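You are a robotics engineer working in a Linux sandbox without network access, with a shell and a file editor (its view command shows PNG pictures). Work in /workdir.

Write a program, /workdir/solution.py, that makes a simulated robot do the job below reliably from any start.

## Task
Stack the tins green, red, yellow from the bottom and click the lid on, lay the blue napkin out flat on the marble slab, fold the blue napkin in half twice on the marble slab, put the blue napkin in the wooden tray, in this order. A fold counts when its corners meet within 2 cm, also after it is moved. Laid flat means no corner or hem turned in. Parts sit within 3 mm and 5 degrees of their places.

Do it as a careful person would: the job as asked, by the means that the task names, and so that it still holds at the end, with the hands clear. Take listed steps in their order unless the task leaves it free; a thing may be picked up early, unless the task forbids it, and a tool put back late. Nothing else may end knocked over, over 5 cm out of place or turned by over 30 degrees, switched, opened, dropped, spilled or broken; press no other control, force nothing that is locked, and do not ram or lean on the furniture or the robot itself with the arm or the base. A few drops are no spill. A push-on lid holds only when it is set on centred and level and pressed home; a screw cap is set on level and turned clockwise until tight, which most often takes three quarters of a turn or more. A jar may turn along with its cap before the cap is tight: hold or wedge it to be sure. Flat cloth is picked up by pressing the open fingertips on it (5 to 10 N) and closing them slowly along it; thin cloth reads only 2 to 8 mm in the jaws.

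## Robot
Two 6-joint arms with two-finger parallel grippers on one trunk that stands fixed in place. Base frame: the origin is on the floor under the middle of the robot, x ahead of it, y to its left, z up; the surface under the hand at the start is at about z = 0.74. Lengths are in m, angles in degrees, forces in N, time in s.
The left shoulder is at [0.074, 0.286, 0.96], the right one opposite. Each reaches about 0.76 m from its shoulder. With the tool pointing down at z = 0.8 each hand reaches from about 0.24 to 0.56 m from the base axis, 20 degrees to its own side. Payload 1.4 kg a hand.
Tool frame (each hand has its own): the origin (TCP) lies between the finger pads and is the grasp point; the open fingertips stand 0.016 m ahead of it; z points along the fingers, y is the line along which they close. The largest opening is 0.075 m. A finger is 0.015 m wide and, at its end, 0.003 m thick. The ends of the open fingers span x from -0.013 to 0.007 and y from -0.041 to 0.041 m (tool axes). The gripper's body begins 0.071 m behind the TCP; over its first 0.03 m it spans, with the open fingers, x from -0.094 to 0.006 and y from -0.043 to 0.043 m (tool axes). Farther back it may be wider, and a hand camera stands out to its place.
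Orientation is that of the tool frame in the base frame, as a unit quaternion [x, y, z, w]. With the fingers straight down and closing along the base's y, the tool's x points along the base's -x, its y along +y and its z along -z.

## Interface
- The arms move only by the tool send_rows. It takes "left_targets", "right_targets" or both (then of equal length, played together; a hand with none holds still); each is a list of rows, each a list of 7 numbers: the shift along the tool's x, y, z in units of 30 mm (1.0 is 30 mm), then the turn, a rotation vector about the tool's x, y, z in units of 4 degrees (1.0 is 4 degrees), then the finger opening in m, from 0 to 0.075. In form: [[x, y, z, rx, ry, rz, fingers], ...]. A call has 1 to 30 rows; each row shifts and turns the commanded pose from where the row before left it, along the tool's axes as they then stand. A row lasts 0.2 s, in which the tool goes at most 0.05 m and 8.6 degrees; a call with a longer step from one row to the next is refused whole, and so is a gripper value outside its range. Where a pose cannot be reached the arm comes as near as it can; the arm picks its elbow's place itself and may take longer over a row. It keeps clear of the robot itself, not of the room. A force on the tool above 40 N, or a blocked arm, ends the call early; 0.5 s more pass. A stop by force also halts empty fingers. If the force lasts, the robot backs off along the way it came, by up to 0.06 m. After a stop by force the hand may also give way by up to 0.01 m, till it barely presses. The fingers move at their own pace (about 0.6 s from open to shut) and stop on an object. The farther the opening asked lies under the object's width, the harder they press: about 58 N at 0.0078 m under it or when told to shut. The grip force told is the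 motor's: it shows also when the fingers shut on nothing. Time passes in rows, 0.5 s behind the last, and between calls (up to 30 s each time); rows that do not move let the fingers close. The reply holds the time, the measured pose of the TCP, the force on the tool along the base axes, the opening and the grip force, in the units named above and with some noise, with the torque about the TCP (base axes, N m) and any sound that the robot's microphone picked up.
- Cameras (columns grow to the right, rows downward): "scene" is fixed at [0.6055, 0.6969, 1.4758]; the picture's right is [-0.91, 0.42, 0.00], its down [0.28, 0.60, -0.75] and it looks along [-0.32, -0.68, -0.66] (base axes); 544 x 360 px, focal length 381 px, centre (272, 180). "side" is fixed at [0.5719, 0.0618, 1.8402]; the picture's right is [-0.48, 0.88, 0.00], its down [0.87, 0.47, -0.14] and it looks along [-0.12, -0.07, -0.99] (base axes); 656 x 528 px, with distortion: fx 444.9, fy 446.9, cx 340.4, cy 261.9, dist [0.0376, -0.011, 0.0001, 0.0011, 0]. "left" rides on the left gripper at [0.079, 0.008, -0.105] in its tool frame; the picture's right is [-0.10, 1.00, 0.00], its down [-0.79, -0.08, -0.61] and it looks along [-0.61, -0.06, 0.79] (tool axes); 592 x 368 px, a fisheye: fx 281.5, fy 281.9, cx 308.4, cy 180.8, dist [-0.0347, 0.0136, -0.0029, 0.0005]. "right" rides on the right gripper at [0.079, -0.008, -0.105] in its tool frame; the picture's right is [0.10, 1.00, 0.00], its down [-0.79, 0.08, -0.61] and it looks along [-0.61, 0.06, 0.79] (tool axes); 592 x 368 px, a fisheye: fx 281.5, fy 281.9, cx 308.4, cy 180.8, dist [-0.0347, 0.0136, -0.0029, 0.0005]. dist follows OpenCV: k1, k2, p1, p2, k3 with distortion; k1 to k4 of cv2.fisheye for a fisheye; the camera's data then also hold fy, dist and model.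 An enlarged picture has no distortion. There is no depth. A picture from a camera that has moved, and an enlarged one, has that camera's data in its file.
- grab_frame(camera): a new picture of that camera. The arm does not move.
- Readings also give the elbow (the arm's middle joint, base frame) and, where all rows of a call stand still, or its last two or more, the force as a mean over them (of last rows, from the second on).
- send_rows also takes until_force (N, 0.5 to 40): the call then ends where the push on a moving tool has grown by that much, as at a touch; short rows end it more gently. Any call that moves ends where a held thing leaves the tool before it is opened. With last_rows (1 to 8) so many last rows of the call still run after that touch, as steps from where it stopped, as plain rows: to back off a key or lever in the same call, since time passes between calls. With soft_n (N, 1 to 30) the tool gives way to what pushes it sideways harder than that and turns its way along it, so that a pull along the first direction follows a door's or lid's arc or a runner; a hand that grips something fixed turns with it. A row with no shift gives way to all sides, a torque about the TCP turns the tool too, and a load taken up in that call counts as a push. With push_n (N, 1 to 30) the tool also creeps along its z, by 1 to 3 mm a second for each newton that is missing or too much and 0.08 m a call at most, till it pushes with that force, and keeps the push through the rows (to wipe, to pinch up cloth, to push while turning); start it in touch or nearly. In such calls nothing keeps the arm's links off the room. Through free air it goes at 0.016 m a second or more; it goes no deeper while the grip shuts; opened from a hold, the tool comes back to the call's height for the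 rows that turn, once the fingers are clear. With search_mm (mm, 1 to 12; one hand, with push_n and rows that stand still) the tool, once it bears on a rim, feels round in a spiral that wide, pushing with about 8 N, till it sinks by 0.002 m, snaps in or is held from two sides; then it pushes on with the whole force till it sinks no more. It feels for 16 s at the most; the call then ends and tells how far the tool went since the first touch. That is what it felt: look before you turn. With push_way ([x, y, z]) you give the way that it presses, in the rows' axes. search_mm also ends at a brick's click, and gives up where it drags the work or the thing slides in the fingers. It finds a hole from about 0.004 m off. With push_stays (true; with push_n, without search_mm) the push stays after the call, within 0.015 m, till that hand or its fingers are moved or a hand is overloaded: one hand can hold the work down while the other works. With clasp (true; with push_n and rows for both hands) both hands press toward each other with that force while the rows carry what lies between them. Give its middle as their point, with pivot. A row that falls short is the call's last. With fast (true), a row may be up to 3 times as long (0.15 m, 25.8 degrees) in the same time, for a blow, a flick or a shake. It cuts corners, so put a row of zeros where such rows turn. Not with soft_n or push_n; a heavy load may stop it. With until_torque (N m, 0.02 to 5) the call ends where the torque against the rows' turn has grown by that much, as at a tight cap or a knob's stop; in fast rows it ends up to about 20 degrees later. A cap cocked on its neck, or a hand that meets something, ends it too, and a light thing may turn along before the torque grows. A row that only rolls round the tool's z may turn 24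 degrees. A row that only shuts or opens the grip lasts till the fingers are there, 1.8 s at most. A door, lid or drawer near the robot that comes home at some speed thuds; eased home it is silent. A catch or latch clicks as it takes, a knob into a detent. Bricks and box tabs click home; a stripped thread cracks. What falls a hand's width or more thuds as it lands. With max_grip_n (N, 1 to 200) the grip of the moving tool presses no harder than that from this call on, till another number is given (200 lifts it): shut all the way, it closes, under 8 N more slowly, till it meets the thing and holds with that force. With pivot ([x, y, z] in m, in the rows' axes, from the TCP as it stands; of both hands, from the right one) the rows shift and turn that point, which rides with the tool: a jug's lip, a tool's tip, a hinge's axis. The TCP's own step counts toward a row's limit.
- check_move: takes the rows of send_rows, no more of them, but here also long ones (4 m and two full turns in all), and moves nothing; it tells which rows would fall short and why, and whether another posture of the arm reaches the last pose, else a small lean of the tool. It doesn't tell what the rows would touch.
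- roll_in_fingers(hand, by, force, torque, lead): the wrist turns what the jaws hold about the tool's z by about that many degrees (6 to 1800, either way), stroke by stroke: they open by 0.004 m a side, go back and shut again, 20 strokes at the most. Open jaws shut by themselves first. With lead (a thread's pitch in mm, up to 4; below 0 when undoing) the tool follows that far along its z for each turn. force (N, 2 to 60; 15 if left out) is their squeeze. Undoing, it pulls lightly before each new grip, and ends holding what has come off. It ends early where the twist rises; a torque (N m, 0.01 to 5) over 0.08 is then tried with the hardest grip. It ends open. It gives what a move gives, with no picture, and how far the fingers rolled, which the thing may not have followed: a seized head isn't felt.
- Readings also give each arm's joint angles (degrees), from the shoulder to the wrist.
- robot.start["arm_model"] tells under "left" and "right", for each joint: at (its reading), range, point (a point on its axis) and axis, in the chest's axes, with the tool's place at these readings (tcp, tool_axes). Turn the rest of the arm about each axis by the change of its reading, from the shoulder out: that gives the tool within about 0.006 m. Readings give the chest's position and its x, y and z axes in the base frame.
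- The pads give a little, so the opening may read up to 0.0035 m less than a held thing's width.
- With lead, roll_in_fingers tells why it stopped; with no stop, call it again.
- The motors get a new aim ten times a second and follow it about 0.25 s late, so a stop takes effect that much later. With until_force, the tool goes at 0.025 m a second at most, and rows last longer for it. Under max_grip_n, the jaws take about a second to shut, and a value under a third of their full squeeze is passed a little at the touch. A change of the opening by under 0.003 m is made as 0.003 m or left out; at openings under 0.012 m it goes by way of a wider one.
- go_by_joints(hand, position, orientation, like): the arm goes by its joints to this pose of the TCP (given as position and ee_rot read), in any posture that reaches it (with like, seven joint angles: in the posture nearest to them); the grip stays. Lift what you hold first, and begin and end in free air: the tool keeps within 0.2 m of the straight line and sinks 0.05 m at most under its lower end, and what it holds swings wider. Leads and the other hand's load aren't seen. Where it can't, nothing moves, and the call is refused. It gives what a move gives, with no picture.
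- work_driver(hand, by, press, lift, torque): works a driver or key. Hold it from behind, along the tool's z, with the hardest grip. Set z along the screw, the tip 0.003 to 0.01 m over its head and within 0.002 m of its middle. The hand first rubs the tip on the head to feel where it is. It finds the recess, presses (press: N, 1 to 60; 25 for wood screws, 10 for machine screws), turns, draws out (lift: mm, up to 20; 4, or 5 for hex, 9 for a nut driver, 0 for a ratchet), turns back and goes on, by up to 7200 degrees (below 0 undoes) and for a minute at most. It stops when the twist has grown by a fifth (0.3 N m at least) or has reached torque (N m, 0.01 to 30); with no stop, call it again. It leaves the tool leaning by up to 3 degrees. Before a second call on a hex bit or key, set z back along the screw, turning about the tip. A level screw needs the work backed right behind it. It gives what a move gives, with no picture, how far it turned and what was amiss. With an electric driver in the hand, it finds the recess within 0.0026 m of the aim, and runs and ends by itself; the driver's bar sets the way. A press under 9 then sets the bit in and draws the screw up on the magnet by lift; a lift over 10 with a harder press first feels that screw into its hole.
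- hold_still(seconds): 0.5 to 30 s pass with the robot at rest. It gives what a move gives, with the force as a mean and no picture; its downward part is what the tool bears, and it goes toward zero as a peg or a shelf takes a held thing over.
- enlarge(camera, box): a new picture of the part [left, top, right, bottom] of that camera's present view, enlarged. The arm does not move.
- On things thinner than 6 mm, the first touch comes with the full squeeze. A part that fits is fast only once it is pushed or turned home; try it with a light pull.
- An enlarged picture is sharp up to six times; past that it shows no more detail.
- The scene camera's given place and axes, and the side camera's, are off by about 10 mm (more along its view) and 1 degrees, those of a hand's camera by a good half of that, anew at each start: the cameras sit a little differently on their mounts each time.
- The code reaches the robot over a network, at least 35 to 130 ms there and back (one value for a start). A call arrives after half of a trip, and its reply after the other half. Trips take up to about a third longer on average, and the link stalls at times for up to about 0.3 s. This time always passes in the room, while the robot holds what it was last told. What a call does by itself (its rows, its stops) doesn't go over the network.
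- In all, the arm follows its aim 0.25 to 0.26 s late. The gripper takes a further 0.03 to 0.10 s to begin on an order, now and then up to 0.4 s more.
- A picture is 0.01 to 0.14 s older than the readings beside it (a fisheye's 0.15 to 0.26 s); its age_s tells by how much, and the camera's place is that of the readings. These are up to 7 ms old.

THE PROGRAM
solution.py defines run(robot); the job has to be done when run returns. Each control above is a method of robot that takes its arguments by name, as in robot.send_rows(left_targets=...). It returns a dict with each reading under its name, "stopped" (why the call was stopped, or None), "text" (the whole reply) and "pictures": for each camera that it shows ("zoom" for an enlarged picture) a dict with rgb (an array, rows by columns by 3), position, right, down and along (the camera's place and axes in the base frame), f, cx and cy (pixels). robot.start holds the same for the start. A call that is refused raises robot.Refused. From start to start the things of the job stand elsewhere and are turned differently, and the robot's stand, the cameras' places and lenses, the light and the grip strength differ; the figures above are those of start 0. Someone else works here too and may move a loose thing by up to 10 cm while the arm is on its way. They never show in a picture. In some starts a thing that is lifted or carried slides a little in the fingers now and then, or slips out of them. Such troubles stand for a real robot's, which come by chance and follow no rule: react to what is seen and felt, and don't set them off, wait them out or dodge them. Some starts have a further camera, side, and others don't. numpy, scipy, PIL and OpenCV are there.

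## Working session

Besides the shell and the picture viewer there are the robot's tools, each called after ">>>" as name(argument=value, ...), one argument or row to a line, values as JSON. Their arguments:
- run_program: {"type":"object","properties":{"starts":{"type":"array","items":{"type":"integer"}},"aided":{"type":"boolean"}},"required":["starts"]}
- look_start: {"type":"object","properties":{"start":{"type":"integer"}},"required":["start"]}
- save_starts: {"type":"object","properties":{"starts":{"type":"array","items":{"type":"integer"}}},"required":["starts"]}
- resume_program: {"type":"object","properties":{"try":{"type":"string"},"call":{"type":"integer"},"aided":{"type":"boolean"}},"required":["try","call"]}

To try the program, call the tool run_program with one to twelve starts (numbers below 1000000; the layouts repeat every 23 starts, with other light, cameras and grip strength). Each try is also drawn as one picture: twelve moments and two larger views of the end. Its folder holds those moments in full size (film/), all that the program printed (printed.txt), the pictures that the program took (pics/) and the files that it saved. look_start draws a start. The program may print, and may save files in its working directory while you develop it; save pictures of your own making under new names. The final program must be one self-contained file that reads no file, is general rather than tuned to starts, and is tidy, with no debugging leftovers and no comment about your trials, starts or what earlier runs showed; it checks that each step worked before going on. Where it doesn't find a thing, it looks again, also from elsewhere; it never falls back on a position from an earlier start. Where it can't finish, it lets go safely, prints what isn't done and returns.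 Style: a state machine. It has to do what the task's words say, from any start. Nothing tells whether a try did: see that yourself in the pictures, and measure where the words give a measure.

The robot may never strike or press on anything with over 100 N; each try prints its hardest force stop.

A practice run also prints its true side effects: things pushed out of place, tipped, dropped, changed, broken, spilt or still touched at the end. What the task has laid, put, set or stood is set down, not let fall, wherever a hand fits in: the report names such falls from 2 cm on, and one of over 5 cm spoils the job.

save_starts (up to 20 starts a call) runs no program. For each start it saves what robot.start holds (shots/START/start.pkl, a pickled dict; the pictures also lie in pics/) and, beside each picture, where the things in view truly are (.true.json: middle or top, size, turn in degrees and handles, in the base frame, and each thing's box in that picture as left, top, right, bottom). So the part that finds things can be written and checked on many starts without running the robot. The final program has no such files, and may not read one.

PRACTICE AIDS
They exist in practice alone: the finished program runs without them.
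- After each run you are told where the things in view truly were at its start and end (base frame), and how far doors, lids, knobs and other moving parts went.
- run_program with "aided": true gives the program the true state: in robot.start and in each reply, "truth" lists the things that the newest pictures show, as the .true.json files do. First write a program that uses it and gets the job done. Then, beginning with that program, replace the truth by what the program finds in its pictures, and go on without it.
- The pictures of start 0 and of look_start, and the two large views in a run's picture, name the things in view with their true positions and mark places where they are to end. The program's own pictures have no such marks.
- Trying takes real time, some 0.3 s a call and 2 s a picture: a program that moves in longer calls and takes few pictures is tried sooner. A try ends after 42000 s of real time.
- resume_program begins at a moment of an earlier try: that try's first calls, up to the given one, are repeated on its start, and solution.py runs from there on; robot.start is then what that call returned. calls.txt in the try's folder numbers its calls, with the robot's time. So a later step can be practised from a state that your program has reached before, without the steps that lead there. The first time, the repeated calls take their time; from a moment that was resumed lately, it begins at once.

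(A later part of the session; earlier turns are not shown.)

```bash
cd /workdir && cat src/c_rig.py
```

```text
# ---------------------------------------------------------------- the arms

# Balls that wrap the hand: x, y, z from the shut fingertips, the share of the opening that adds to y, and the radius.
HAND_BALLS = np.array([[x, side * y, z, side / 2, radius]
                       for x, y, z, radius in [(-0.003, 0.001, -0.012, 0.012), (-0.014, 0.003, -0.042, 0.021),
                                               (-0.015, 0.008, -0.078, 0.025), (-0.07, 0.008, -0.078, 0.025)]
                       for side in (-1, 1)] + [[0.083, 0, -0.128, 0, 0.025], [-0.044, 0, -0.11, 0, 0.05]])
ARM_RADII = np.r_[HAND_BALLS[:, 4], 0.045, 0.045, 0.05, 0.045, 0.045, 0.055, 0.045, 0.045, 0.055]
NO_ARM = np.zeros((len(ARM_RADII), 3))
OPEN_FINGERTIPS = np.array([[0.0064, -0.039, -0.001], [0.0064, 0.039, -0.001]])
FINGER_SHAPE = np.array([[0.009, -0.002, 0.002], [0.009, 0.006, 0.002], [-0.008, -0.002, 0.002],
                         [-0.06, -0.002, -0.085], [0.004, -0.002, -0.085], [0.004, 0.03, -0.085]])
PALM_SHAPE = np.array(list(itertools.product((-0.094, 0.008), (-0.046, 0.046), (-0.08, -0.117))))


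def arms_apart(balls, others):
    squares = np.sum(balls ** 2, -1)[..., None] + np.sum(others ** 2, -1)[..., None, :] - 2 * balls @ np.swapaxes(others, -1, -2)
    return (np.sqrt(np.abs(squares)) - ARM_RADII[:, None] - ARM_RADII).min((-1, -2))


class Arm:
    """One arm: its readings, what it was last told, and how its true pose differs from the read one."""

    # Spreads of the calibrated errors: joint zeros, sag per N m, the camera's mount and the arm's.
    SPREAD = np.r_[np.radians([0.6, 0.6, 0.6, 3, 2.5, 3]), np.radians([0.01, 0.04, 0.04, 0.3, 0.3, 0.3]),
                   [0.008] * 3, np.radians([0.5] * 3), [0.004] * 3, np.radians([0.3, 1.0, 0.1])]
    SAG = np.radians([0, 0.14, 0, 0.35, 0.7, 0])
    PLAY = np.radians(0.12)

    def __init__(self, name, start):
        self.name = name
        chest = pose(np.array(start["chest axes"]).T, start["chest position"])
        self.chain = Chain(start["arm_model"][name], chest)
        self.lens = View(start["pictures"][name])
        self.mount = inverse(self.chain.tool) @ self.lens.frame
        self.errors = np.zeros(len(self.SPREAD))
        self.play = np.zeros(6)
        self.balance = np.ones(3, np.float32)
        self.read(start)
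        self.aim = self.angles
        self.jaw = self.opening

    def read(self, reply):
        axes = Rotation.from_quat(reply[self.name + "_ee_rot"]).as_matrix()
        self.angles = self.chain.solve(pose(axes, reply[self.name + "_position"] + TIP_AHEAD * axes[:, 2]))[0]
        self.opening = float(np.clip(reply[self.name + "_opening"], 0, JAW_OPEN))
        self.squeeze = reply[self.name + "_finger_force"]
        self.force = np.array(reply.get(self.name + "_mean force", reply[self.name + "_wrist_force"]))

    def _bend(self, angles, errors):
        """True minus read joint angles."""
        hand = self.chain.forward(angles) @ np.array([-0.04, 0, -0.12, 1])
        return errors[:6] + (self.SAG + errors[6:12]) * self.chain.torques(angles, hand[..., :3], -10 * UP)

    def _stand(self, errors):
        """How the whole arm is displaced; the readings are about right in the home posture."""
        home = self.chain.forward(self.chain.home + self._bend(self.chain.home, errors))
        return shifted(small_pose(errors[18:]), self.chain.tool[:3, 3]) @ pose(np.eye(3), -home[:3, 3])

    def true_pose(self, angles, errors=None, play=None):
        errors = self.errors if errors is None else errors
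        bent = angles + self._bend(angles, errors) + (self.play if play is None else play)
        return self._stand(errors) @ self.chain.forward(bent)

    def camera_in_hand(self, errors=None):
        errors = self.errors if errors is None else errors
        return self.mount @ small_pose(errors[12:18])

    def solve(self, target):
        """The joint readings at which the hand truly has a pose, and the degrees of room there."""
        angles, room = self.chain.solve(inverse(self._stand(self.errors)) @ target)
        angles = angles - self._bend(angles, self.errors) - self.play
        return angles, np.minimum(self.chain.solve(self.chain.forward(angles))[1], room + 2)

    @property
    def pose(self):
        return self.true_pose(self.angles)

    @property
    def tip(self):
        return self.pose[:3, 3]

    def outward(self, point):
        return bearing(point - self.chain.foot)

    def distance(self, point):
        return norm(level(point - self.chain.foot))

    def balls(self, angles, opening=None):
        """The middles of balls with ARM_RADII that wrap the arm, from the fingertips to the shoulder."""
        points, axes = self.chain.joints(angles)
        shoulder, elbow, knuckle, wrist = np.moveaxis(points[..., 1:5, :], -2, 0)
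        motor = wrist - 0.06 * self.chain.signs[4] * axes[..., 4, :]
        limbs = np.stack([motor, wrist, *np.linspace(knuckle, elbow, 4), *np.linspace(elbow, shoulder, 4)[1:]], -2)
        hand = HAND_BALLS[:, :3] + HAND_BALLS[:, 3:4] * [0, self.opening if opening is None else opening, 0]
        return np.concatenate([apply(self.true_pose(angles), hand), limbs], -2)


class Rig:
    """Both arms with their cameras, and what they have to keep clear of."""

    def __init__(self, robot):
        self.robot = robot
        self.arms = self.left, self.right = [Arm(name, robot.start) for name in HANDS]
        self.slab = None
        self.posts = {"mast": (2 * UP, 0.04)}
        self.sounds = ""
        self.random = np.random.default_rng(0)

    def other(self, arm):
        return self.right if arm is self.left else self.left

    def nearer(self, point):
        return min(self.arms, key=lambda arm: arm.distance(point))

    @property
    def table(self):
        return TABLE_HEIGHT if self.slab is None else self.slab.centre[2] - SLAB_THICKNESS

    def on_surface(self, points):
        return at_height(points, self.table + SLAB_THICKNESS * (self.slab.beyond(level(points)) < 0))

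    # ------------------------------------------------------------ keeping clear

    def clearance(self, arm, angles, opening=JAW_OPEN, ignore=(), other_balls=None):
        """The least distance of the arm from the table, the robot and the upright things in posts."""
        balls, other = arm.balls(angles, opening), self.other(arm)
        others = other.balls(other.angles) if other_balls is None else other_balls
        hand, both_radii = slice(len(HAND_BALLS)), ARM_RADII[:, None] + ARM_RADII
        past_trunk = np.where(LEFT, np.abs(balls), balls) - np.abs(arm.chain.foot) - [0.11, 0.12, -0.05]
        gaps = [(balls[..., 4:, 2] - ARM_RADII[4:]).min(-1) - self.table - TRAY_HEIGHT + 0.004,
                arms_apart(balls, others),
                (norm(balls[..., hand, None, :] - balls[..., None, -3:, :]) - both_radii[hand, -3:]).min((-1, -2)) - 0.015,
                (norm(np.maximum(past_trunk, 0)) - ARM_RADII)[..., :-3].min(-1)]
        for name, (top, radius) in self.posts.items():
            if name not in ignore:
                beside, above = norm(level(balls - top)) - radius, balls[..., 2] - top[2]
                gaps.append((np.hypot(np.maximum(beside, 0), np.maximum(above, 0)) - ARM_RADII).min(-1))
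        return np.min(gaps, axis=0)

    def strain(self, arm, targets, opening, ignore=(), other_balls=None):
        """A cost for poses: small in easy reach, infinite out of reach or too close to something."""
        angles, room = arm.solve(targets)
        clear = self.clearance(arm, angles, opening, ignore, other_balls)
        cost = np.maximum(12 - room, 0) / 12 + np.maximum(0.025 - clear, 0) / 0.025
        return np.where((room > 2) & (clear > 0.004), cost, np.inf)

    @staticmethod
    def cheapest_route(arm, options, costs, start):
        """Picks one pose from each row of options so that costs and joint travel are least; returns poses and cost."""
        totals, previous, choices = np.zeros(1), arm.solve(start)[0][None], []
        for angles, cost in zip(arm.solve(options)[0], costs):
            ways = totals + 10 * cdist(angles, previous, "sqeuclidean")
            totals, previous = ways.min(1) + cost, angles
            choices.append(ways.argmin(1))
        picks = [totals.argmin()]
        for choice in choices[:0:-1]:
            picks.insert(0, choice[picks[0]])
        return options[np.arange(len(options)), picks], totals.min()

    # ------------------------------------------------------------ moving

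    def note(self, reply):
        for arm in self.arms:
            arm.read(reply)
        self.sounds += " ".join(line for line in reply["text"].splitlines() if line.startswith("heard"))

    def wait(self, seconds=0.5):
        self.note(self.robot.hold_still(seconds=seconds))

    def send(self, tracks, jaws=None):
        """Plays one list of joint aims per arm, a row each."""
        rows = {}
        for arm, track in tracks.items():
            poses = arm.chain.forward(np.array([arm.aim, *track])) @ pose(np.eye(3), -TIP_AHEAD * UP)
            steps = inverse(poses[:-1]) @ poses[1:]
            openings = np.broadcast_to((jaws or {}).get(arm, arm.jaw), len(track))
            rows[arm] = np.c_[steps[:, :3, 3] / 0.03, np.degrees(rotvec_of(steps[:, :3, :3])) / 4, openings]
        for first in range(0, len(track), 30):
            reply = self.robot.send_rows(**{arm.name + "_targets": rows[arm][first:first + 30].tolist() for arm in rows})
            self.note(reply)
            for arm, track in tracks.items():
                arm.aim, arm.jaw = track[:first + 30][-1], rows[arm][:first + 30][-1, 6]
            if reply["stopped"] or "out of reach" in reply["text"]:
                for arm in tracks:
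                    arm.aim = arm.angles
                raise Setback(f"the arm was stopped: {reply['stopped'] or 'out of reach'}")

    def swing(self, goals, pace=0.045):
        """Moves arms straight in joint space."""
        count = 1
        while True:
            tracks = {arm: np.linspace(arm.aim, goal, count + 1) for arm, goal in goals.items()}
            steps = [gap(arm.chain.forward(track[:-1]), arm.chain.forward(track[1:])) for arm, track in tracks.items()]
            excess = max(max(way.max() / pace, angle.max() / 8) for way, angle in steps)
            if excess <= 1:
                return self.send({arm: track[1:] for arm, track in tracks.items()})
            count = int(np.ceil(count * excess))

    def follow(self, routes, pace=0.03):
        """Moves hands together along straight lines through lists of poses; pace is in metres a row."""
        routes = {arm: np.array([arm.true_pose(arm.aim), *route]) for arm, route in routes.items()}
        needs = [np.maximum(way / pace, angle / 7) for way, angle in (gap(r[:-1], r[1:]) for r in routes.values())]
        counts = np.maximum(np.ceil(np.max(needs, axis=0)), 1).astype(int)
        tracks = {}
        for arm, route in routes.items():
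            poses = np.concatenate([blend(a, b, np.arange(1, n + 1) / n) for a, b, n in zip(route, route[1:], counts)])
            angles, room = arm.solve(poses)
            if room.min() < -12:
                raise Setback(f"the {arm.name} arm cannot follow its way")
            tracks[arm] = np.clip(angles, *arm.chain.limits.T)
        self.send(tracks)

    def go(self, arm, target, pace=0.03):
        self.follow({arm: [target]}, pace)

    def travel(self, arm, target, opening=JAW_OPEN):
        """Takes an empty hand to a pose, by a detour if something is in the way."""
        goal, widest = arm.solve(target)[0], max(opening, arm.opening)
        arm.jaw = opening
        need = min(0.025, self.clearance(arm, np.array([arm.angles, goal]), widest).min() - 0.003)
        if self.clearance(arm, np.linspace(arm.angles, goal, 25), widest).min() < need:
            middle = (arm.angles + goal) / 2
            vias = middle + self.random.normal(size=(200, 6)) * np.linspace(0.1, 0.6, 200)[:, None]
            vias, room = arm.chain.solve(arm.chain.forward(vias))
            vias = vias[room > 3]
            ways = np.concatenate([np.linspace(arm.angles, vias, 14), np.linspace(vias, goal, 14)])
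            clear = self.clearance(arm, ways, widest).min(0)
            if clear.max() < min(need, 0.003):
                raise Setback(f"no free way for the {arm.name} arm")
            self.swing({arm: vias[np.argmax(np.minimum(clear, need) - 0.002 * norm(vias - middle))]})
        self.swing({arm: goal})

    def settle(self, targets, within=0.001, tries=8):
        """Nudges the aims until the joints' friction and sag no longer keep the hands off their poses."""
        for _ in range(tries):
            aims = {}
            for arm, target in targets.items():
                way, angle = gap(arm.pose, target)
                if way > within or angle > 1.0:
                    aims[arm] = arm.aim + np.clip(arm.solve(target)[0] - arm.angles, -0.03, 0.03)
            if not aims:
                break
            self.swing(aims)

    def press(self, forces, rows=2):
        """Shifts the aims so that the soft joints add these forces at the fingertips."""
        self.send({arm: np.linspace(arm.aim, arm.aim + arm.chain.torques(arm.angles, arm.tip, force) / JOINT_STIFFNESS, rows + 1)[1:]
                   for arm, force in forces.items()})

    def set_jaws(self, openings):
        self.send({arm: [arm.aim] for arm in openings}, openings)

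    def rest_pose(self, arm):
        side = np.sign(arm.chain.foot[1])
        return hand_pose(at_height(arm.chain.foot + 0.27 * heading(0.7 * side), 1.03), 0.7 * side, 0.4)

    def rest(self, arm):
        if gap(arm.pose, self.rest_pose(arm))[0] > 0.03:
            self.travel(arm, self.rest_pose(arm))

    # ------------------------------------------------------------ looking

    def sight(self, arm, poses, points):
        """Which points the camera would see, past its open fingers and the other arm, from hand poses."""
        cameras = poses @ arm.camera_in_hand()
        local = apply(inverse(cameras), points)
        across, down = np.moveaxis(local[..., :2] / np.maximum(local[..., 2:], 1e-3), -1, 0)
        past_fingers = (down < -0.16 + 0.7 * np.clip(np.abs(across) - 0.35, 0, 0.6)) | ((np.abs(across) < 0.18) & (down < 0.2))
        other = self.other(arm)
        eyes = cameras[..., None, :3, 3]
        balls = other.balls(other.angles) - eyes
        rays = unit(points - eyes)
        along = np.maximum(rays @ np.swapaxes(balls, -1, -2), 0)
        past_arm = (norm(balls)[..., None, :] ** 2 - along ** 2 > ARM_RADII ** 2)[..., 2:].all(-1)
        return past_fingers & past_arm & (np.abs(across) < 1.0) & (down > -1.05)

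    def lookouts(self, arm, middle, heights, count=6000):
        """Reachable, clear hand poses around a point, and their joint angles."""
        random = self.random.uniform
        swing = arm.outward(middle) + random(-0.7, 0.7, count)
        tips = at_height(arm.chain.foot + random(0.15, 0.62, (count, 1)) * heading(swing), self.table + random(*heights, count))
        poses = hand_pose(tips, swing + random(-1.8, 1.8, count), random(0, 0.9, count), swing + random(-1.2, 1.2, count))
        poses = poses[(arm.chain.solve(poses)[1] > 7) & (tips[:, 0] > 0.24) & (np.abs(swing) < 1.2)]
        angles = arm.solve(poses)[0]
        clear = self.clearance(arm, angles) > 0.03
        return poses[clear], angles[clear]

    def go_look(self, arm, points, steepness=1.0, away_from=None):
        """Takes an open hand to where its camera sees the points at about that sine of slope, and returns the view."""
        poses, angles = self.lookouts(arm, points.mean(0), (0.14, 0.45))
        eyes = (poses @ arm.camera_in_hand())[:, :3, 3]
        score = (4 * self.sight(arm, poses, points).mean(1) - 2 * np.abs(unit(eyes[:, None] - points)[..., 2] - steepness).mean(1)
                 - 0.05 * np.abs(angles - arm.angles).max(1))
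        if away_from is not None:
            score += 3 * np.minimum(norm(eyes - away_from), 0.2)
        best = np.argsort(-score)[:30]
        direct = self.clearance(arm, np.linspace(arm.angles, angles[best], 12)[2:]).min(0) > 0.025
        for choice in best[np.argsort(-score[best] - 0.3 * direct)][::10]:
            with contextlib.suppress(Setback):
                self.travel(arm, poses[choice])
                return self.look(arm, points)
        raise Setback(f"the {arm.name} arm cannot get to where it would see")

    def snapshot(self, arm, points):
        """An enlarged picture from a hand's camera that takes in the points, with the robot masked out."""
        self.wait()
        lens = arm.lens
        lens.frame = arm.pose @ arm.camera_in_hand()
        pixels = np.clip(lens.project(points), [60, 0], lens.size - [60, 0])
        low = np.minimum(pixels.min(0), lens.size - 100)
        box = np.r_[low, np.maximum(pixels.max(0), low + [100, 40])]
        view = View(self.robot.enlarge(camera=arm.name, box=[int(v) for v in box])["pictures"]["zoom"], arm.balance)
        view.frame = lens.frame
        view.cover(apply(arm.pose, PALM_SHAPE))
        for side in (-1, 1):
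            view.cover(apply(arm.pose, (FINGER_SHAPE + [0, arm.opening / 2, 0]) * [1, side, 1]))
        other = self.other(arm)
        for middle, radius in zip(other.balls(other.angles), ARM_RADII):
            view.cover(middle + ring(0, radius) @ turn_onto(UP, middle - view.eye).T)
        return view

    def register(self, arm, view, spread, doubts):
        """Corrects a view's pose, and the arm's play with it, by the slab's edges; returns those edges."""
        def camera(play):
            return arm.true_pose(arm.angles, play=play) @ arm.camera_in_hand()

        for doubt in doubts:
            edges = slab_edges(view, self.slab, doubt)
            arm.play = least_squares(lambda play: np.r_[edge_misfit(camera(play), edges, self.slab), play / spread],
                                     np.zeros(6), loss="soft_l1", x_scale=0.01).x
            view.frame = camera(arm.play)
        return edges

    def look(self, arm, points):
        arm.play = np.zeros(6)
        view = self.snapshot(arm, points)
        self.register(arm, view, Arm.PLAY, [0.02])
        return view

    # ------------------------------------------------------------ calibrating

    def locate_slab(self):
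        """Finds the slab roughly, from the hands' present places or else from others."""
        for swing in (None, 0.0, -0.6, 0.6):
            if swing is not None:
                self.swing({arm: arm.solve(hand_pose(at_height(arm.chain.foot + 0.27 * heading(swing), 1.0), swing, 0.25))[0]
                            for arm in self.arms})
            cameras = HANDS + ("scene",)
            views = [View(self.robot.grab_frame(camera=name)["pictures"][name]) for name in cameras]
            score, slab = max((find_slab(view) for view in views), key=lambda found: found[0])
            if score > 0.45:
                self.slab = slab
                return
        raise Setback("the marble slab is not in sight")

    def measure_fingertips(self, arm):
        """Holds the open fingers in front of the slab and returns the rays to their tips."""
        poses, angles = self.lookouts(arm, self.slab.centre, (0.12, 0.2))
        eyes = (poses @ arm.camera_in_hand())[:, None, :3, 3]
        rays = unit(apply(poses, OPEN_FINGERTIPS) - eyes)
        behind = eyes + rays * (self.slab.centre[2] - eyes[..., 2:]) / np.minimum(rays[..., 2:], -0.01)
        order = np.argsort(self.slab.beyond(behind).max(1) + 0.02 * np.abs(angles - arm.angles).max(1))
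        for choice in order[:40:10]:
            self.travel(arm, poses[choice])
            tips = apply(arm.pose, OPEN_FINGERTIPS)
            view = self.snapshot(arm, apply(arm.pose, ring(0, 0.058)))
            rays = find_fingertips(view, view.project(tips))
            if rays is not None:
                return rays
        raise Setback(f"the {arm.name} fingertips cannot be made out")

    def sight_slab(self, arm, count=10):
        """Views the slab from postures that differ much; returns joint angles, view and edge rays for each."""
        outline = self.slab.outline(8)
        poses, angles = self.lookouts(arm, self.slab.centre, (0.12, 0.35))
        seen = self.sight(arm, poses, outline).mean(1)
        good = seen >= min(0.6, np.percentile(seen, 90))
        poses, angles, chosen = poses[good], angles[good], [seen[good].argmax()]
        weights = np.array([2, 2, 1.5, 2, 2, 0.7])
        while len(chosen) < count:
            chosen.append(norm((angles[:, None] - angles[chosen]) * weights).min(1).argmax())
        sightings = []
        while chosen:
            nearest = min(chosen, key=lambda i: np.abs(angles[i] - arm.angles).max())
            chosen.remove(nearest)
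            self.travel(arm, poses[nearest])
            view = self.snapshot(arm, Square(self.slab.centre, self.slab.yaw, SLAB_SIDE + 0.08).outline(4))
            edges = self.register(arm, view, 0.06, [0.13, 0.05, 0.012])
            arm.play = np.zeros(6)
            if len(set(edges[:, 0])) >= 3:
                sightings.append((arm.angles, view, edges))
        if len(sightings) < 6:
            raise Setback(f"the {arm.name} camera saw too little of the slab")
        return list(zip(*sightings))

    def calibrate(self):
        """Fits both arms' errors and the slab's place to views of the slab and of the fingertips."""
        angles, views, edges, tips = {}, {}, {}, {}
        for arm in self.arms:
            self.rest(self.other(arm))
            angles[arm], views[arm], edges[arm] = self.sight_slab(arm)
            tips[arm] = self.measure_fingertips(arm)
        spread = np.r_[0.05, 0.05, 0.003, 0.1, Arm.SPREAD, Arm.SPREAD]

        def unpack(values):
            values = values * spread
            slab = Square(self.slab.centre + values[:3], self.slab.yaw + values[3], SLAB_SIDE)
            return slab, dict(zip(self.arms, values[4:].reshape(2, -1)))

        def cameras(arm, errors):
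            return arm.true_pose(np.array(angles[arm]), errors[arm]) @ arm.camera_in_hand(errors[arm])

        def misfit(values):
            slab, errors = unpack(values)
            parts = [values]
            for arm in self.arms:
                rays = unit(apply(inverse(arm.camera_in_hand(errors[arm])), OPEN_FINGERTIPS))
                parts.append((rays - tips[arm]).ravel() / 0.002)
                parts += [edge_misfit(camera, seen, slab) / 2 for camera, seen in zip(cameras(arm, errors), edges[arm])]
            return np.concatenate(parts)

        values = np.zeros(len(spread))
        for doubt in (0.015, 0.006, 0.004):
            values = least_squares(misfit, values, loss="soft_l1", max_nfev=25, ftol=1e-4).x
            slab, errors = unpack(values)
            for arm in self.arms:
                for view, camera in zip(views[arm], cameras(arm, errors)):
                    view.frame = camera
                edges[arm] = [slab_edges(view, slab, doubt) for view in views[arm]]
        if np.median(np.abs(misfit(values))) > 0.7 or min(sum(map(len, edges[arm])) for arm in self.arms) < 500:
            raise Setback("the views of the slab do not agree")
        self.slab = slab
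        for arm in self.arms:
            arm.errors = errors[arm]
            arm.balance = arm.balance * white_balance(views[arm], slab)
```

```bash
cd /workdir && cat src/e_cloth.py src/f_job.py
```

```text
# ---------------------------------------------------------------- handling cloth

@dataclass
class Bite:
    """A pinch at the cloth's edge: the point on the edge, the direction into the cloth, and how much that direction matters."""
    edge: np.ndarray
    inward: np.ndarray
    keenness: float = 3.0
    depth: float = 0.028
    later: callable = lambda poses, yaws: 0

    @classmethod
    def astride(cls, point, across, width, keenness=30.0):
        """A pinch with both fingertips on the cloth, which raises a ridge through a point."""
        return cls(point - (width / 2 - 0.01) * across, across, keenness, width - 0.01)

    @property
    def width(self):
        return self.depth + 0.01

    @property
    def middle(self):
        return self.edge + (self.depth - self.width / 2) * self.inward


def drape(start, end, curve=1.25):
    """Points from a high start to a low end along which hanging cloth is laid out without slack."""
    heights = np.linspace(1, 0, 7)[:, None]
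    return end + level(start - end) * heights ** curve + (start - end) * UP * heights


class ClothHands:
    """Pinching cloth up, carrying it and letting it go, with one hand or both."""

    def __init__(self, rig):
        self.rig = rig
        self.holders = []

    # ------------------------------------------------------------ planning

    def pinch_options(self, arm, bite, other_balls):
        """The cheapest hand poses for a bite, with both fingertips level, and their costs."""
        rolls, tilts = np.radians(combinations(np.arange(-112.5, 113, 7.5), np.arange(-42, 46, 6)))
        yaws = arm.outward(bite.middle) + rolls + wrap(bearing(bite.inward) - arm.outward(bite.middle), np.radians(7.5))
        fingertips = bite.middle + np.array([-1, 1])[:, None, None] * bite.width / 2 * heading(yaws + np.pi / 2)
        surfaces = self.rig.on_surface(np.concatenate([fingertips + offset for offset in ring(0, 0.012, 4)]))[..., 2]
        lowest_edge = np.clip(0.05 * tilts, -0.008, 0.006)[:, None] * AHEAD
        poses = hand_pose(at_height(fingertips.mean(0), surfaces.max(0)), yaws, tilts) @ pose(np.eye(3), -lowest_edge)
        askew = wrap(yaws + np.pi / 2 - bearing(bite.inward), np.pi)
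        costs = (sum(self.rig.strain(arm, shifted(poses, lift * UP), 0.04, other_balls=other_balls) for lift in (0, 0.035))
                 + bite.keenness * askew ** 2 + bite.later(poses, yaws) + tilts ** 2 + 0.02 * rolls ** 2 + 200 * np.ptp(surfaces, axis=0))
        cheapest = np.argsort(costs)[:100]
        return poses[cheapest], costs[cheapest]

    def plan_pinches(self, bites):
        """A pose for each hand's bite, and their cost."""
        other_balls = NO_ARM if len(bites) == 2 else None
        poses, costs = zip(*(self.pinch_options(arm, bite, other_balls) for arm, bite in bites.items()))
        total = costs[0]
        if len(bites) == 2:
            first, second = (arm.balls(arm.solve(options)[0], 0.04) for arm, options in zip(bites, poses))
            apart = arms_apart(first[:, None], second)
            total = costs[0][:, None] + costs[1] + np.where(apart > 0.012, np.maximum(1 - apart / 0.04, 0), np.inf)
        picks = np.unravel_index(total.argmin(), total.shape)
        return {arm: options[pick] for arm, options, pick in zip(bites, poses, picks)}, total.min()

    @staticmethod
    def overturn(arm, goal, twist):
        """The cost of pinching so that the wrist is overturned once it has made a twist on its way to a goal."""
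        return lambda poses, yaws: 3 * np.maximum(np.abs(yaws + twist - arm.outward(goal)) - 1.85, 0) ** 2

    def stiff_carry(self, arm, way, turned):
        """The cost of pinching so that the hand, once turned, cannot keep its attitude along a way."""
        return lambda poses, yaws: 3 * np.minimum(self.rig.strain(arm, pose(turned @ poses[:, :3, :3], way[:, None]), 0.025, (), NO_ARM), 2).mean(0)

    def nearest_route(self, arm, start, wishes, other_balls):
        """Hand poses at the wished places; where reach and room demand it they lean about the held edge, or else wring it."""
        steps = np.array([-75, -58, -42, -28, -16, -7, 0, 7, 16, 28, 42, 58, 75])
        rolls, slants, leans = np.radians(combinations(steps[1:-1], steps, np.arange(-78, 79, 13)))
        closing = wishes[:, None, :3, 1]
        turns = yawed(rolls) @ turn(leans[:, None] * unit(np.cross(UP, closing))) @ turn(slants[:, None] * closing)
        options = pose(turns @ wishes[:, None, :3, :3], wishes[:, None, :3, 3])
        late = 8 * np.linspace(0, 1, len(wishes))[:, None] ** 8
        costs = (0.5 + late) * leans ** 2 + (5 + late) * (rolls ** 2 + slants ** 2) + 100 * (arm.chain.solve(options)[1] < 0)
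        kept = np.arange(len(wishes))[:, None], np.argsort(costs)[:, :600]
        costs = costs[kept] + 3 * self.rig.strain(arm, options[kept], 0.025, other_balls=other_balls)
        return self.rig.cheapest_route(arm, options[kept], costs, start)

    def plan_carry(self, starts, ways, twist=0.0, lean=0.0):
        """Routes through each hand's points, and their cost; the hands turn by twist and end leaning into the last leg."""
        ways = {arm: np.array([starts[arm][:3, 3], *way]) for arm, way in ways.items()}
        legs = np.diff(list(ways.values()), axis=1)
        counts = np.ceil(norm(legs).max(0) / 0.05).astype(int)
        shares = np.linspace(0, 1, counts.sum() + 1)[1:]
        lean_axis = np.cross(UP, unit(level(legs[:, -1].sum(0))))
        turns = turn(lean * shares[:, None] ** 2 * lean_axis) @ yawed(twist * np.minimum(2 * shares, 1))
        wishes = {arm: pose(turns @ starts[arm][:3, :3],
                            np.concatenate([np.linspace(a, b, n + 1)[1:] for a, b, n in zip(way, way[1:], counts)]))
                  for arm, way in ways.items()}
        plans = []
        for order in itertools.permutations(ways):
            routes, total, balls = {}, 0.0, None if len(ways) == 1 else NO_ARM
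            for arm in order:
                routes[arm], cost = self.nearest_route(arm, starts[arm], wishes[arm], balls)
                total, balls = total + cost, arm.balls(arm.solve(routes[arm])[0], 0.025)[:, None]
            plans.append((routes, total / len(shares)))
        return min(plans, key=lambda plan: plan[1])

    # ------------------------------------------------------------ doing

    @staticmethod
    def holds_cloth(arm):
        return 0.0008 < arm.opening < 0.02

    def pinch(self, bites):
        """Takes hold of the cloth with each hand; one that comes up empty tries again, wider and harder."""
        if len(bites) == 2:
            for arm in bites:
                self.rig.rest(arm)
        poses, cost = self.plan_pinches(bites)
        if np.isinf(cost):
            raise Setback("the napkin cannot be pinched there")
        for arm, target in poses.items():
            self.rig.travel(arm, shifted(target, 0.035 * UP - 0.025 * target[:3, 2]), bites[arm].width)
        self.holders += bites
        width = max(bite.width for bite in bites.values())
        for extra in range(3):
            self.rub(poses, np.r_[np.arange(min(width + 0.008 * extra, JAW_OPEN), 0.005, -0.004), 0], 9 + 2 * extra)
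            poses = {arm: target for arm, target in poses.items() if not self.holds_cloth(arm)}
            if not poses:
                return
        self.release(poses)
        raise Setback("the cloth did not come up between the fingers")

    def rub(self, poses, openings, force):
        """Presses the fingertips on the cloth and takes the jaws slowly through some openings."""
        rig = self.rig
        rig.set_jaws(dict.fromkeys(poses, openings[0]))
        over = {arm: shifted(target, 0.006 * UP) for arm, target in poses.items()}
        rig.follow({arm: [shifted(target, 0.025 * UP), target] for arm, target in over.items()}, 0.015)
        rig.settle(over, 0.0012, 3)
        relaxed = {arm: arm.aim for arm in poses}
        rig.press({arm: -force * UP for arm in poses}, 3)
        with contextlib.suppress(Setback):
            rig.send({arm: [arm.aim] * len(openings) for arm in poses}, dict.fromkeys(poses, openings))
        rig.set_jaws(dict.fromkeys(poses, openings[-1]))
        rig.swing(relaxed, 0.01)

    def carry(self, ways, twist=0.0, lean=0.0, pace=0.03):
        """Takes the holding hands through their points, pausing at the top."""
        routes, cost = self.plan_carry({arm: arm.pose for arm in ways}, ways, twist, lean)
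        if np.isinf(cost):
            raise Setback("no free way for the napkin")
        heights = np.mean(list(routes.values()), axis=0)[:, 2, 3]
        stops = sorted({0, 1 + heights.argmax(), len(heights)})
        for first, last in zip(stops, stops[1:]):
            self.rig.follow({arm: route[first:last] for arm, route in routes.items()}, pace)
            if not all(map(self.holds_cloth, ways)):
                raise Setback("the napkin slipped from the fingers")

    def release(self, arms):
        """Opens the jaws and draws the fingers out backwards."""
        rig, arms = self.rig, list(arms)
        self.holders = [arm for arm in self.holders if arm not in arms]
        rig.set_jaws(dict.fromkeys(arms, 0.025))
        steps = np.array([[0.012, 0], [0.024, 0], [0.035, 0.002], [0.04, 0.015], [0.04, 0.035]])
        rig.follow({arm: self.nearest_route(arm, arm.pose, shifted(arm.pose, steps @ [-arm.pose[:3, 2], UP]), None)[0]
                    for arm in arms}, 0.014)

    def slide(self, start, goal, twist, facing, leads=(0.0,)):
        """Moves flat cloth like a sheet, its middle from start to goal, under open fingertips that face a bearing.

        They press at one of the leads ahead of its middle, the first if they can.
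        """
        rig, best_lead = self.rig, leads[0]
        arm = rig.nearer(start + best_lead * heading(facing))
        rig.rest(rig.other(arm))
        yaws, tilts, leads = combinations(facing + np.radians(np.arange(0, 360, 15)), np.radians(np.arange(-40, 41, 10)), leads)
        shares = np.linspace(0, 1, int(max(norm(goal - start) / 0.012, abs(twist) / 0.07)) + 4)[:, None]
        tips = start + shares[..., None] * (goal - start) + leads[:, None] * heading(facing + shares * twist)
        poses = hand_pose(at_height(tips, rig.slab.centre[2] + 0.006), yaws + shares * twist, tilts)
        costs = (sum(rig.strain(arm, shifted(poses[[0, len(poses) // 2, -1]], lift * UP), JAW_OPEN).sum(0) for lift in (0, 0.035))
                 + 2 * wrap(yaws - facing, np.pi) ** 2 + tilts ** 2 + 12 * np.abs(leads - best_lead)
                 + 300 * np.maximum(rig.slab.beyond(tips).max(0) + 0.015, 0))
        if np.isinf(costs.min()):
            raise Setback("the napkin cannot be slid there")
        poses = poses[:, costs.argmin()]
        rig.travel(arm, shifted(poses[0], 0.035 * UP))
        rig.go(arm, poses[0], 0.015)
        rig.settle({arm: poses[0]}, 0.0015, 2)
        rig.press({arm: -5 * UP}, 3)
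        angles, touched = arm.solve(poses)[0], arm.tip
        track = angles + arm.chain.torques(angles, poses[:, :3, 3], -5 * UP) / JOINT_STIFFNESS
        rig.send({arm: track[1:] - track[0] + arm.aim})
        lag = level(poses[-1, :3, 3] - poses[0, :3, 3] + touched - arm.tip)
        rig.swing({arm: arm.aim + arm.solve(shifted(poses[-1], lag))[0] - angles[-1]}, 0.012)
        rig.go(arm, shifted(arm.pose, 0.002 * UP), 0.015)
        rig.go(arm, shifted(poses[-1], 0.035 * UP), 0.015)

    def iron(self, spot, along, slack):
        """Presses the fingertips on both sides of a crease and parts them, if a hand gets there."""
        rig, bite = self.rig, Bite.astride(spot, along, 0.028, 3.0)
        for arm in sorted(rig.arms, key=lambda arm: arm.distance(spot)):
            poses, costs = self.pinch_options(arm, bite, NO_ARM)
            if np.isfinite(costs[0]):
                rig.rest(rig.other(arm))
                rig.travel(arm, shifted(poses[0], 0.035 * UP), bite.width)
                self.rub({arm: poses[0]}, bite.width + np.arange(0, slack + 0.001, 0.004), 7)
                return rig.go(arm, shifted(poses[0], 0.035 * UP), 0.015)


# ---------------------------------------------------------------- the job

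class Job:
    """The state machine: each state is a method that returns the name of the next one."""

    def __init__(self, robot):
        self.rig = Rig(robot)
        self.tiffin = Tiffin(self.rig)
        self.napkin = Napkin(self.rig)
        self.state = "calibrate"
        self.folds, self.scrapes, self.smoothings = None, 0, 0
        self.visits = collections.Counter()

    def calibrate(self):
        self.rig.locate_slab()
        self.rig.calibrate()
        return "find_parts"

    def find_parts(self):
        if self.tiffin.next is None:
            return "find_napkin"
        self.tiffin.survey()
        return "move_part"

    def move_part(self):
        self.tiffin.move_next()
        return "move_part" if self.tiffin.next else "find_napkin"

    def find_napkin(self):
        self.napkin.search()
        return self.next_for_napkin()

    def next_for_napkin(self):
        """The state that follows from how the napkin lies; a fold only counts after the step before it did."""
        napkin, folds, self.folds = self.napkin, self.folds, None
        if napkin.is_flat():
            self.folds = 0 if napkin.is_on_slab() else None
            return "centre" if not napkin.is_on_slab() else "smooth" if self.smoothings < 2 else "fold_once"
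        if folds in (0, 1) and napkin.is_halved():
            self.folds = 1
            return "fold_twice" if napkin.lies_lengthwise() else "turn_strip"
        if folds in (1, 2) and napkin.is_quartered():
            self.folds = 2
            return "done" if napkin.is_in_tray() else "put_away"
        if napkin.is_nearly_flat() and self.scrapes < 2:
            return "scrape"
        if napkin.shows_near_hem():
            return "lay_flat"
        return "draw_out" if self.rig.right.distance(napkin.cloth.outline).min() < 0.62 else "fetch"

    def fetch(self):
        self.napkin.fetch()
        return "find_napkin"

    def draw_out(self):
        self.napkin.draw_out()
        return "stretch"

    def stretch(self):
        self.napkin.stretch()
        return self.next_for_napkin()

    def lay_flat(self):
        self.scrapes = self.smoothings = 0
        self.napkin.lay_flat()
        return self.next_for_napkin()

    def scrape(self):
        self.scrapes += 1
        self.napkin.scrape()
        return self.next_for_napkin()

    def centre(self):
        self.napkin.centre()
        return self.next_for_napkin()

    def smooth(self):
        self.smoothings += 1
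        return self.next_for_napkin() if self.napkin.smooth() else "fold_once"

    def fold_once(self):
        self.napkin.fold_once()
        return self.next_for_napkin()

    def turn_strip(self):
        self.napkin.turn_strip()
        return self.next_for_napkin()

    def fold_twice(self):
        self.napkin.fold_twice()
        return self.next_for_napkin()

    def put_away(self):
        self.napkin.locate_tray()
        self.napkin.turn_packet()
        self.napkin.put_away()
        return self.next_for_napkin()

    def make_safe(self):
        self.tiffin.put_back()
        self.napkin.put_down()

    def step(self):
        try:
            self.state = getattr(self, self.state)()
        except (Setback, self.rig.robot.Refused) as setback:
            self.note(setback)
            self.state = {"calibrate": "calibrate", "find_parts": "find_parts", "move_part": "find_parts"}.get(self.state, "find_napkin")
            with contextlib.suppress(Setback, self.rig.robot.Refused):
                self.make_safe()

    def note(self, setback):
        pass

    def run(self):
        while self.state != "done" and self.visits[self.state] < (12 if self.state in ("move_part", "change_grip") else 7):
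            self.visits[self.state] += 1
            self.step()


def run(robot):
    Job(robot).run()
```

```bash
cd /workdir && cat src/e_napkin.py
```

```text
def within_reach(middle, sides, reach):
    """Draws a point between the hands towards the robot till neither hand is farther than reach from its arm's foot."""
    limits = [arm.chain.foot[0] + np.sqrt(reach ** 2 - (middle + side - arm.chain.foot)[1] ** 2) for arm, side in sides.items()]
    return np.r_[min(middle[0], *limits), middle[1:]]


class Napkin:
    """The napkin: how it lies, and how it is spread, folded and put away."""

    def __init__(self, rig):
        self.rig, self.hands = rig, ClothHands(rig)
        self.cloth, self.tray = None, None

    @property
    def bench(self):
        """The near middle of the place, in reach of both arms, where the napkin is spread."""
        x, y, z = self.rig.slab.centre
        return np.array([max(x - 0.13, 0.29), y - 0.12, z])

    @property
    def home(self):
        """Where the middle of the flat napkin belongs: on the slab, its near hem not too close to be pinched."""
        x, y, z = self.rig.slab.centre
        return np.array([max(x, min(x + 0.022, 0.39)), y, z])

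    @property
    def lane(self):
        """Where the middle of the doubled napkin belongs: as far between the arms as the slab allows."""
        return self.home - np.clip(self.home[1], -0.075, 0.075) * LEFT

    # ------------------------------------------------------------ looking

    def ground(self, centre, reach):
        plan = Plan(centre, reach, 0.001)
        plan.points = self.rig.on_surface(plan.points)
        return plan

    def observe(self, centre, radius=0.21):
        """Looks with a free hand till all of the napkin has been seen, but for the end that the right hand may hold."""
        rig, holders, views = self.rig, self.hands.holders, []
        arm = rig.left if holders else rig.nearer(centre)
        if not holders:
            rig.rest(rig.other(arm))
        hidden = disc(centre, radius)
        while len(hidden) > 3 and len(views) < 4:
            views.append(rig.go_look(arm, rig.on_surface(np.r_[hidden, ring(centre, radius)])))
            for top, width in (post for name, post in rig.posts.items() if name == "lid"):
                views[-1].cover(np.r_[ring(top, width + 0.004), ring(rig.on_surface(top), width + 0.004)])
            self.cloth = Cloth(self.ground(centre, 0.3), views)
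            centre, hidden = self.cloth.centre, self.cloth.hidden
            if holders:
                hidden = hidden[hidden[:, 1] > self.cloth.outline[:, 1].max() - 0.15]

    def search(self):
        """Finds the napkin where it was last seen, or else round the slab."""
        slab = self.rig.slab.centre
        zones = [slab + [0.1, -0.32, 0], slab, self.bench + 0.2 * AHEAD, slab + [0.1, 0.3, 0], slab + [0, -0.55, 0]]
        for zone in zones if self.cloth is None else [self.cloth.centre, *zones]:
            with contextlib.suppress(Setback):
                return self.observe(zone)
        raise Setback("the napkin is nowhere in sight")

    def locate_tray(self):
        """Finds the tray where it was last seen, or else round the slab."""
        rig = self.rig
        zones = [rig.slab.centre + [x, y, 0] for x, y in ((0.1, 0.32), (0.2, 0.3), (0, 0.36), (0.1, -0.32))]
        for zone in zones if self.tray is None else [self.tray.centre, *zones]:
            zone = at_height(zone, rig.table + TRAY_HEIGHT)
            for _ in range(2):
                view = rig.go_look(rig.nearer(zone), disc(zone, 0.19))
                score, tray = find_tray(view, zone)
                if score > 0.55 and view.shows(tray.outline(4)).mean() > 0.8:
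                    self.tray = tray
                    return
                zone = tray.centre if score > 0.3 else zone
        raise Setback("the wooden tray is not in sight")

    def shows_near_hem(self):
        right, left = self.cloth.near_hem()
        return 0.26 < norm(left - right) < 0.335 and self.cloth.share > 0.45

    def has_shape(self, depth, width, slack):
        """Whether the napkin is a rectangle of these measures, with all of its corners out."""
        corners = self.cloth.corners()
        sides = np.roll(corners, -1, 0) - corners
        border = (corners + np.linspace(0, 1, 12)[:, None, None] * sides).reshape(-1, 3)
        return np.abs(norm(sides) - [depth, width] * 2).max() < slack and self.cloth.gaps(border).max() < slack

    def is_nearly_flat(self):
        return self.cloth.share > 0.85 and self.has_shape(NAPKIN_SIDE, NAPKIN_SIDE, 0.07)

    def is_flat(self):
        return self.has_shape(0.308, 0.308, 0.012)

    def is_on_slab(self):
        return self.rig.slab.beyond(self.cloth.outline).max() < 0.003

    def is_halved(self):
        return self.has_shape(0.154, 0.311, 0.025) or self.lies_lengthwise()

    def lies_lengthwise(self):
        return self.has_shape(0.311, 0.154, 0.025)

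    def is_quartered(self):
        return self.has_shape(0.154, 0.154, 0.025)

    def is_in_tray(self):
        return self.tray is not None and self.tray.beyond(self.cloth.outline).max() < 0

    # ------------------------------------------------------------ spreading

    def best_bite(self, arm, costs, keenness):
        """The bite at the point of the outline where these costs and those of the pinch are least."""
        cloth = self.cloth
        costs = costs + 30 * np.maximum(arm.distance(cloth.outline) - 0.6, 0)
        options = [(costs[i], Bite(cloth.outline[i], cloth.inward[i], keenness)) for i in np.argsort(costs)[:45:3]]
        return min(options, key=lambda option: option[0] + self.hands.plan_pinches({arm: option[1]})[1])[1]

    def corner_bite(self, arm):
        """A bite on a hem beside what looks most like a free corner."""
        cloth = self.cloth
        merits = 3 * cloth.cornerness + 8 * norm(cloth.outline - cloth.centre)
        tips = merits == ndimage.maximum_filter1d(merits, 21, mode="wrap")
        costs = (50 * np.abs(cdist(cloth.outline, cloth.outline[tips]) - 0.03) - merits[tips]).min(1)
        return self.best_bite(arm, costs - cloth.hemness, 0.7)

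    def fetch(self):
        """Brings the napkin into the right arm's reach."""
        arm = self.rig.left
        self.rig.rest(self.rig.right)
        self.hands.pinch({arm: self.corner_bite(arm)})
        self.hands.carry({arm: [arm.tip + 0.15 * UP, self.rig.slab.centre + 0.36 * UP, self.bench + [0.08, 0, 0.04]]})
        self.hands.release([arm])

    def draw_out(self):
        """Lets the napkin hang from the right hand and drags it out to the right, so that a corner trails."""
        rig, arm, slab = self.rig, self.rig.right, self.rig.slab.centre
        start = np.array([self.bench[0] + 0.08, slab[1] + (0.1 if slab[1] < 0.09 else -0.1), slab[2] + 0.42])
        end = rig.on_surface(start - 0.55 * LEFT) + 0.03 * UP
        rig.rest(rig.left)
        self.hands.pinch({arm: self.corner_bite(arm)})
        self.hands.carry({arm: [arm.tip + 0.15 * UP, at_height((arm.tip + start) / 2, start[2] - 0.01), *drape(start, end)]})
        self.observe(end + 0.31 * LEFT, 0.15)

    def stretch(self):
        """Takes a hem well up from the trailing corner with the left hand and lays the napkin away, folded askew."""
        rig, cloth = self.rig, self.cloth
        spokes = norm(cloth.outline - cloth.outline[norm(cloth.outline - rig.right.tip).argmax()])
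        self.hands.pinch({rig.left: self.best_bite(rig.left, 25 * np.abs(spokes - 0.13) - 1.5 * cloth.hemness, 1.0)})
        span = norm(rig.left.tip - rig.right.tip) + 0.02
        sides = {rig.left: span / 2 * LEFT, rig.right: -span / 2 * LEFT}
        end = within_reach(self.bench + 0.28 * AHEAD + 0.04 * UP, sides, 0.7)
        way = drape(self.bench + 0.27 * UP, end)
        self.hands.carry({arm: [arm.tip + 0.12 * UP, *way + side] for arm, side in sides.items()})
        self.hands.release(sides)
        self.observe(end + [-0.1, 0.04, 0], 0.23)

    def put_down(self):
        """Lowers whatever the hands still hold onto the bench and lets go."""
        hands = self.hands
        hands.holders = [arm for arm in hands.holders if hands.holds_cloth(arm)]
        if hands.holders:
            try:
                middle = np.mean([arm.tip for arm in hands.holders], axis=0)
                if middle[2] > self.bench[2] + 0.07:
                    for arm in set(self.rig.arms) - set(hands.holders):
                        self.rig.rest(arm)
                    hands.carry({arm: [arm.tip - middle + self.bench + [0.12, 0, 0.04]] for arm in hands.holders})
            finally:
                hands.release(hands.holders)

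    # ------------------------------------------------------------ laying flat and folding

    def take_near_hem(self, goal):
        """Pinches the near hem with both hands; returns their offsets from its middle once it runs across, and the twist to that."""
        rig = self.rig
        right, left = self.cloth.near_hem()
        along = unit(level(left - right))
        inward, twist = np.cross(along, UP), np.pi / 2 - bearing(along)
        plans = []
        for insets in itertools.product((0.038, 0.052, 0.066), repeat=2):
            bites = {rig.left: Bite(left - insets[0] * along, inward), rig.right: Bite(right + insets[1] * along, inward)}
            sides = {arm: (bite.edge - (left + right) / 2) @ along * LEFT for arm, bite in bites.items()}
            for arm, side in sides.items():
                bites[arm].later = self.hands.overturn(arm, goal + side, twist)
            plans.append((self.hands.plan_pinches(bites)[1] + 20 * sum(insets), bites, sides))
        _, bites, sides = min(plans, key=lambda plan: plan[0])
        self.hands.pinch(bites)
        return sides, twist

    def lay_flat(self):
        """Lets the napkin hang by its near hem beyond the slab and draws it out towards the robot."""
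        slab = self.rig.slab.centre
        end = self.home - (NAPKIN_SIDE / 2 - 0.03) * AHEAD + 0.028 * UP
        taut = (NAPKIN_SIDE + 0.015) / norm(np.subtract(*self.cloth.near_hem()))
        sides, twist = self.take_near_hem(end)
        top = within_reach(slab + 0.26 * AHEAD + 0.31 * UP, sides, 0.74)
        way = np.array([top, *drape(top - 0.05 * UP, end + 0.03 * AHEAD), end])
        self.hands.carry({arm: [arm.tip + 0.14 * UP, *way + taut * side] for arm, side in sides.items()}, twist, 0.9, 0.02)
        self.hands.release(sides)
        self.observe(slab, 0.23)

    def skew(self):
        """The turn that would set the flat napkin square to the slab."""
        near_right, far_right, far_left, near_left = self.cloth.corners()
        return wrap(self.rig.slab.yaw - bearing(far_right + far_left - near_right - near_left), np.pi / 2)

    def centre(self):
        """Slides the flat napkin to the middle of the slab."""
        middle = self.cloth.corners().mean(0)
        self.hands.slide(middle, self.home, self.skew(), bearing(self.home - middle), [0.05, 0, 0.1, -0.05, -0.1])
        self.observe(self.rig.slab.centre, 0.23)

    def scrape(self):
        """Slides the side with the worst corner off the slab and back, so that the slab's edge turns out what is tucked under."""
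        slab, corners = self.rig.slab.centre, self.cloth.corners()
        gaps = self.cloth.gaps(corners)
        outward = np.sign((corners[gaps.argmax()] - slab)[0]) * AHEAD
        beyond = slab + min(0.065 + max(1.7 * gaps.max(), 0.04), 0.17) * outward
        self.hands.slide(corners.mean(0), beyond, self.skew(), bearing(outward), [0, 0.05, -0.05, 0.1, -0.1])
        self.hands.slide(beyond, self.home, 0.0, bearing(-outward), [0.1, 0.05, 0, -0.05, -0.1])
        self.observe(slab, 0.23)

    def smooth(self):
        """Irons out the creases that would shorten a hem; tells whether there were any."""
        rig, views, outline = self.rig, list(self.cloth.views), self.rig.slab.outline(4)
        for arm in rig.arms:
            rig.rest(rig.other(arm))
            views.append(rig.go_look(arm, outline, 0.8, np.mean([view.eye for view in views], axis=0)))
        creases = self.cloth.creases(views)[:8]
        for crease in sorted(creases, key=lambda crease: crease[0][1]):
            self.hands.iron(*crease)
        if creases:
            self.observe(rig.slab.centre, 0.23)
        return bool(creases)

    def plan_fold(self, points, across, width, end):
        """Cost, bites and ways to lift the napkin at points of its middle line and draw both halves down towards an end."""
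        hands, middle, twist = self.hands, np.mean(list(points.values()), axis=0), -bearing(across)
        lift = ((NAPKIN_SIDE - width) / 2 + 0.035) * UP
        way = drape(end + 0.23 * AHEAD + lift, end + 0.018 * UP, 1.5)
        bites, ways = {}, {}
        for arm, point in points.items():
            ways[arm] = np.array([point + lift - 0.005 * UP, *way + 1.025 * yawed(twist) @ (point - middle)])
            bites[arm] = Bite.astride(point, across, width)
            bites[arm].later = hands.stiff_carry(arm, ways[arm][1::3], turn(-0.4 * LEFT) @ yawed(twist))
        poses, cost = hands.plan_pinches(bites)
        return cost + 5 * hands.plan_carry(poses, ways, twist, 0.7)[1], bites, ways

    def fold(self, width, ends):
        """Pinches a ridge of that width across the napkin's middle and lays it at one of the ends, towards the robot."""
        rig = self.rig
        near_right, far_right, far_left, near_left = self.cloth.corners()
        right, left = (near_right + far_right) / 2, (near_left + far_left) / 2
        along = unit(left - right)
        points, across = {rig.left: left - 0.023 * along, rig.right: right + 0.023 * along}, np.cross(along, UP)
        _, bites, ways = min((self.plan_fold(points, across, width, end) for end in ends), key=lambda plan: plan[0])
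        self.hands.pinch(bites)
        self.hands.carry(ways, -bearing(across), 0.7, 0.015)
        self.hands.release(bites)
        self.observe(rig.on_surface(np.mean(list(ways.values()), axis=0)[-3]), 0.1 + norm(left - right) / 3)

    def fold_once(self):
        self.fold(0.046, [self.rig.slab.centre + [x, y, 0] for x in (-0.03, -0.08, -0.13) for y in (-0.012, 0.012)])

    def turn_strip(self):
        """Turns the doubled napkin lengthwise, its fold to the left, so that both hands can fold it again."""
        skew = self.skew()
        self.hands.slide(self.cloth.corners().mean(0), self.lane, skew - np.pi / 2, self.rig.slab.yaw - skew)
        self.observe(self.lane, 0.2)

    def fold_twice(self):
        """Only a wide pinch takes up both layers."""
        self.fold(0.072, [np.r_[self.rig.slab.centre[0] + x, self.lane[1:]] for x in (-0.01, -0.05, -0.09, -0.13)])

    def put_away(self):
        """Pinches the packet across its last fold and draws it over the rim, that fold first."""
        rig, tray = self.rig, self.tray
        arm, corners = rig.nearer(tray.centre), self.cloth.corners()
        onward = max(tray.outward(np.arange(4)), key=lambda out: out @ (tray.centre - rig.slab.centre))
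        edge = max((corners + np.roll(corners, 1, 0)) / 2, key=lambda middle: middle @ onward)
        spoke = edge - corners.mean(0)
        twist = wrap(bearing(onward) - bearing(spoke))
        end = at_height(tray.centre + (norm(spoke) - 0.02) * onward, rig.table + TRAY_FLOOR + 0.01)
        way = end + np.array([[-0.26, 0.025], [-0.2, 0.045], [-0.14, 0.055], [-0.09, 0.05], [-0.045, 0.035], [0, 0]]) @ [onward, UP]
        way = way[(way - edge) @ onward >= min((end - edge) @ onward, 0)]
        bite = Bite.astride(edge - 0.022 * unit(spoke), unit(np.cross(UP, spoke)), 0.05)
        bite.later = self.hands.stiff_carry(arm, way, yawed(twist))
        rig.rest(rig.other(arm))
        self.hands.pinch({arm: bite})
        self.hands.carry({arm: [arm.tip + 0.02 * UP + 0.01 * onward, *way]}, twist, 0.0, 0.015)
        self.hands.release([arm])
        self.observe(tray.centre, 0.16)

    def turn_packet(self):
        """Turns the packet's last fold towards the tray."""
        rig, tray, skew = self.rig, self.tray, self.skew()
        onward = max(tray.outward(np.arange(4)), key=lambda out: out @ (tray.centre - rig.slab.centre))
        goal = rig.slab.centre + [min(0.03, 0.47 - rig.slab.centre[0]), 0.03 * onward[1], 0]
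        self.hands.slide(self.cloth.corners().mean(0), goal, wrap(bearing(-onward) - rig.slab.yaw + skew), rig.slab.yaw - skew)
        self.observe(goal, 0.15)
```

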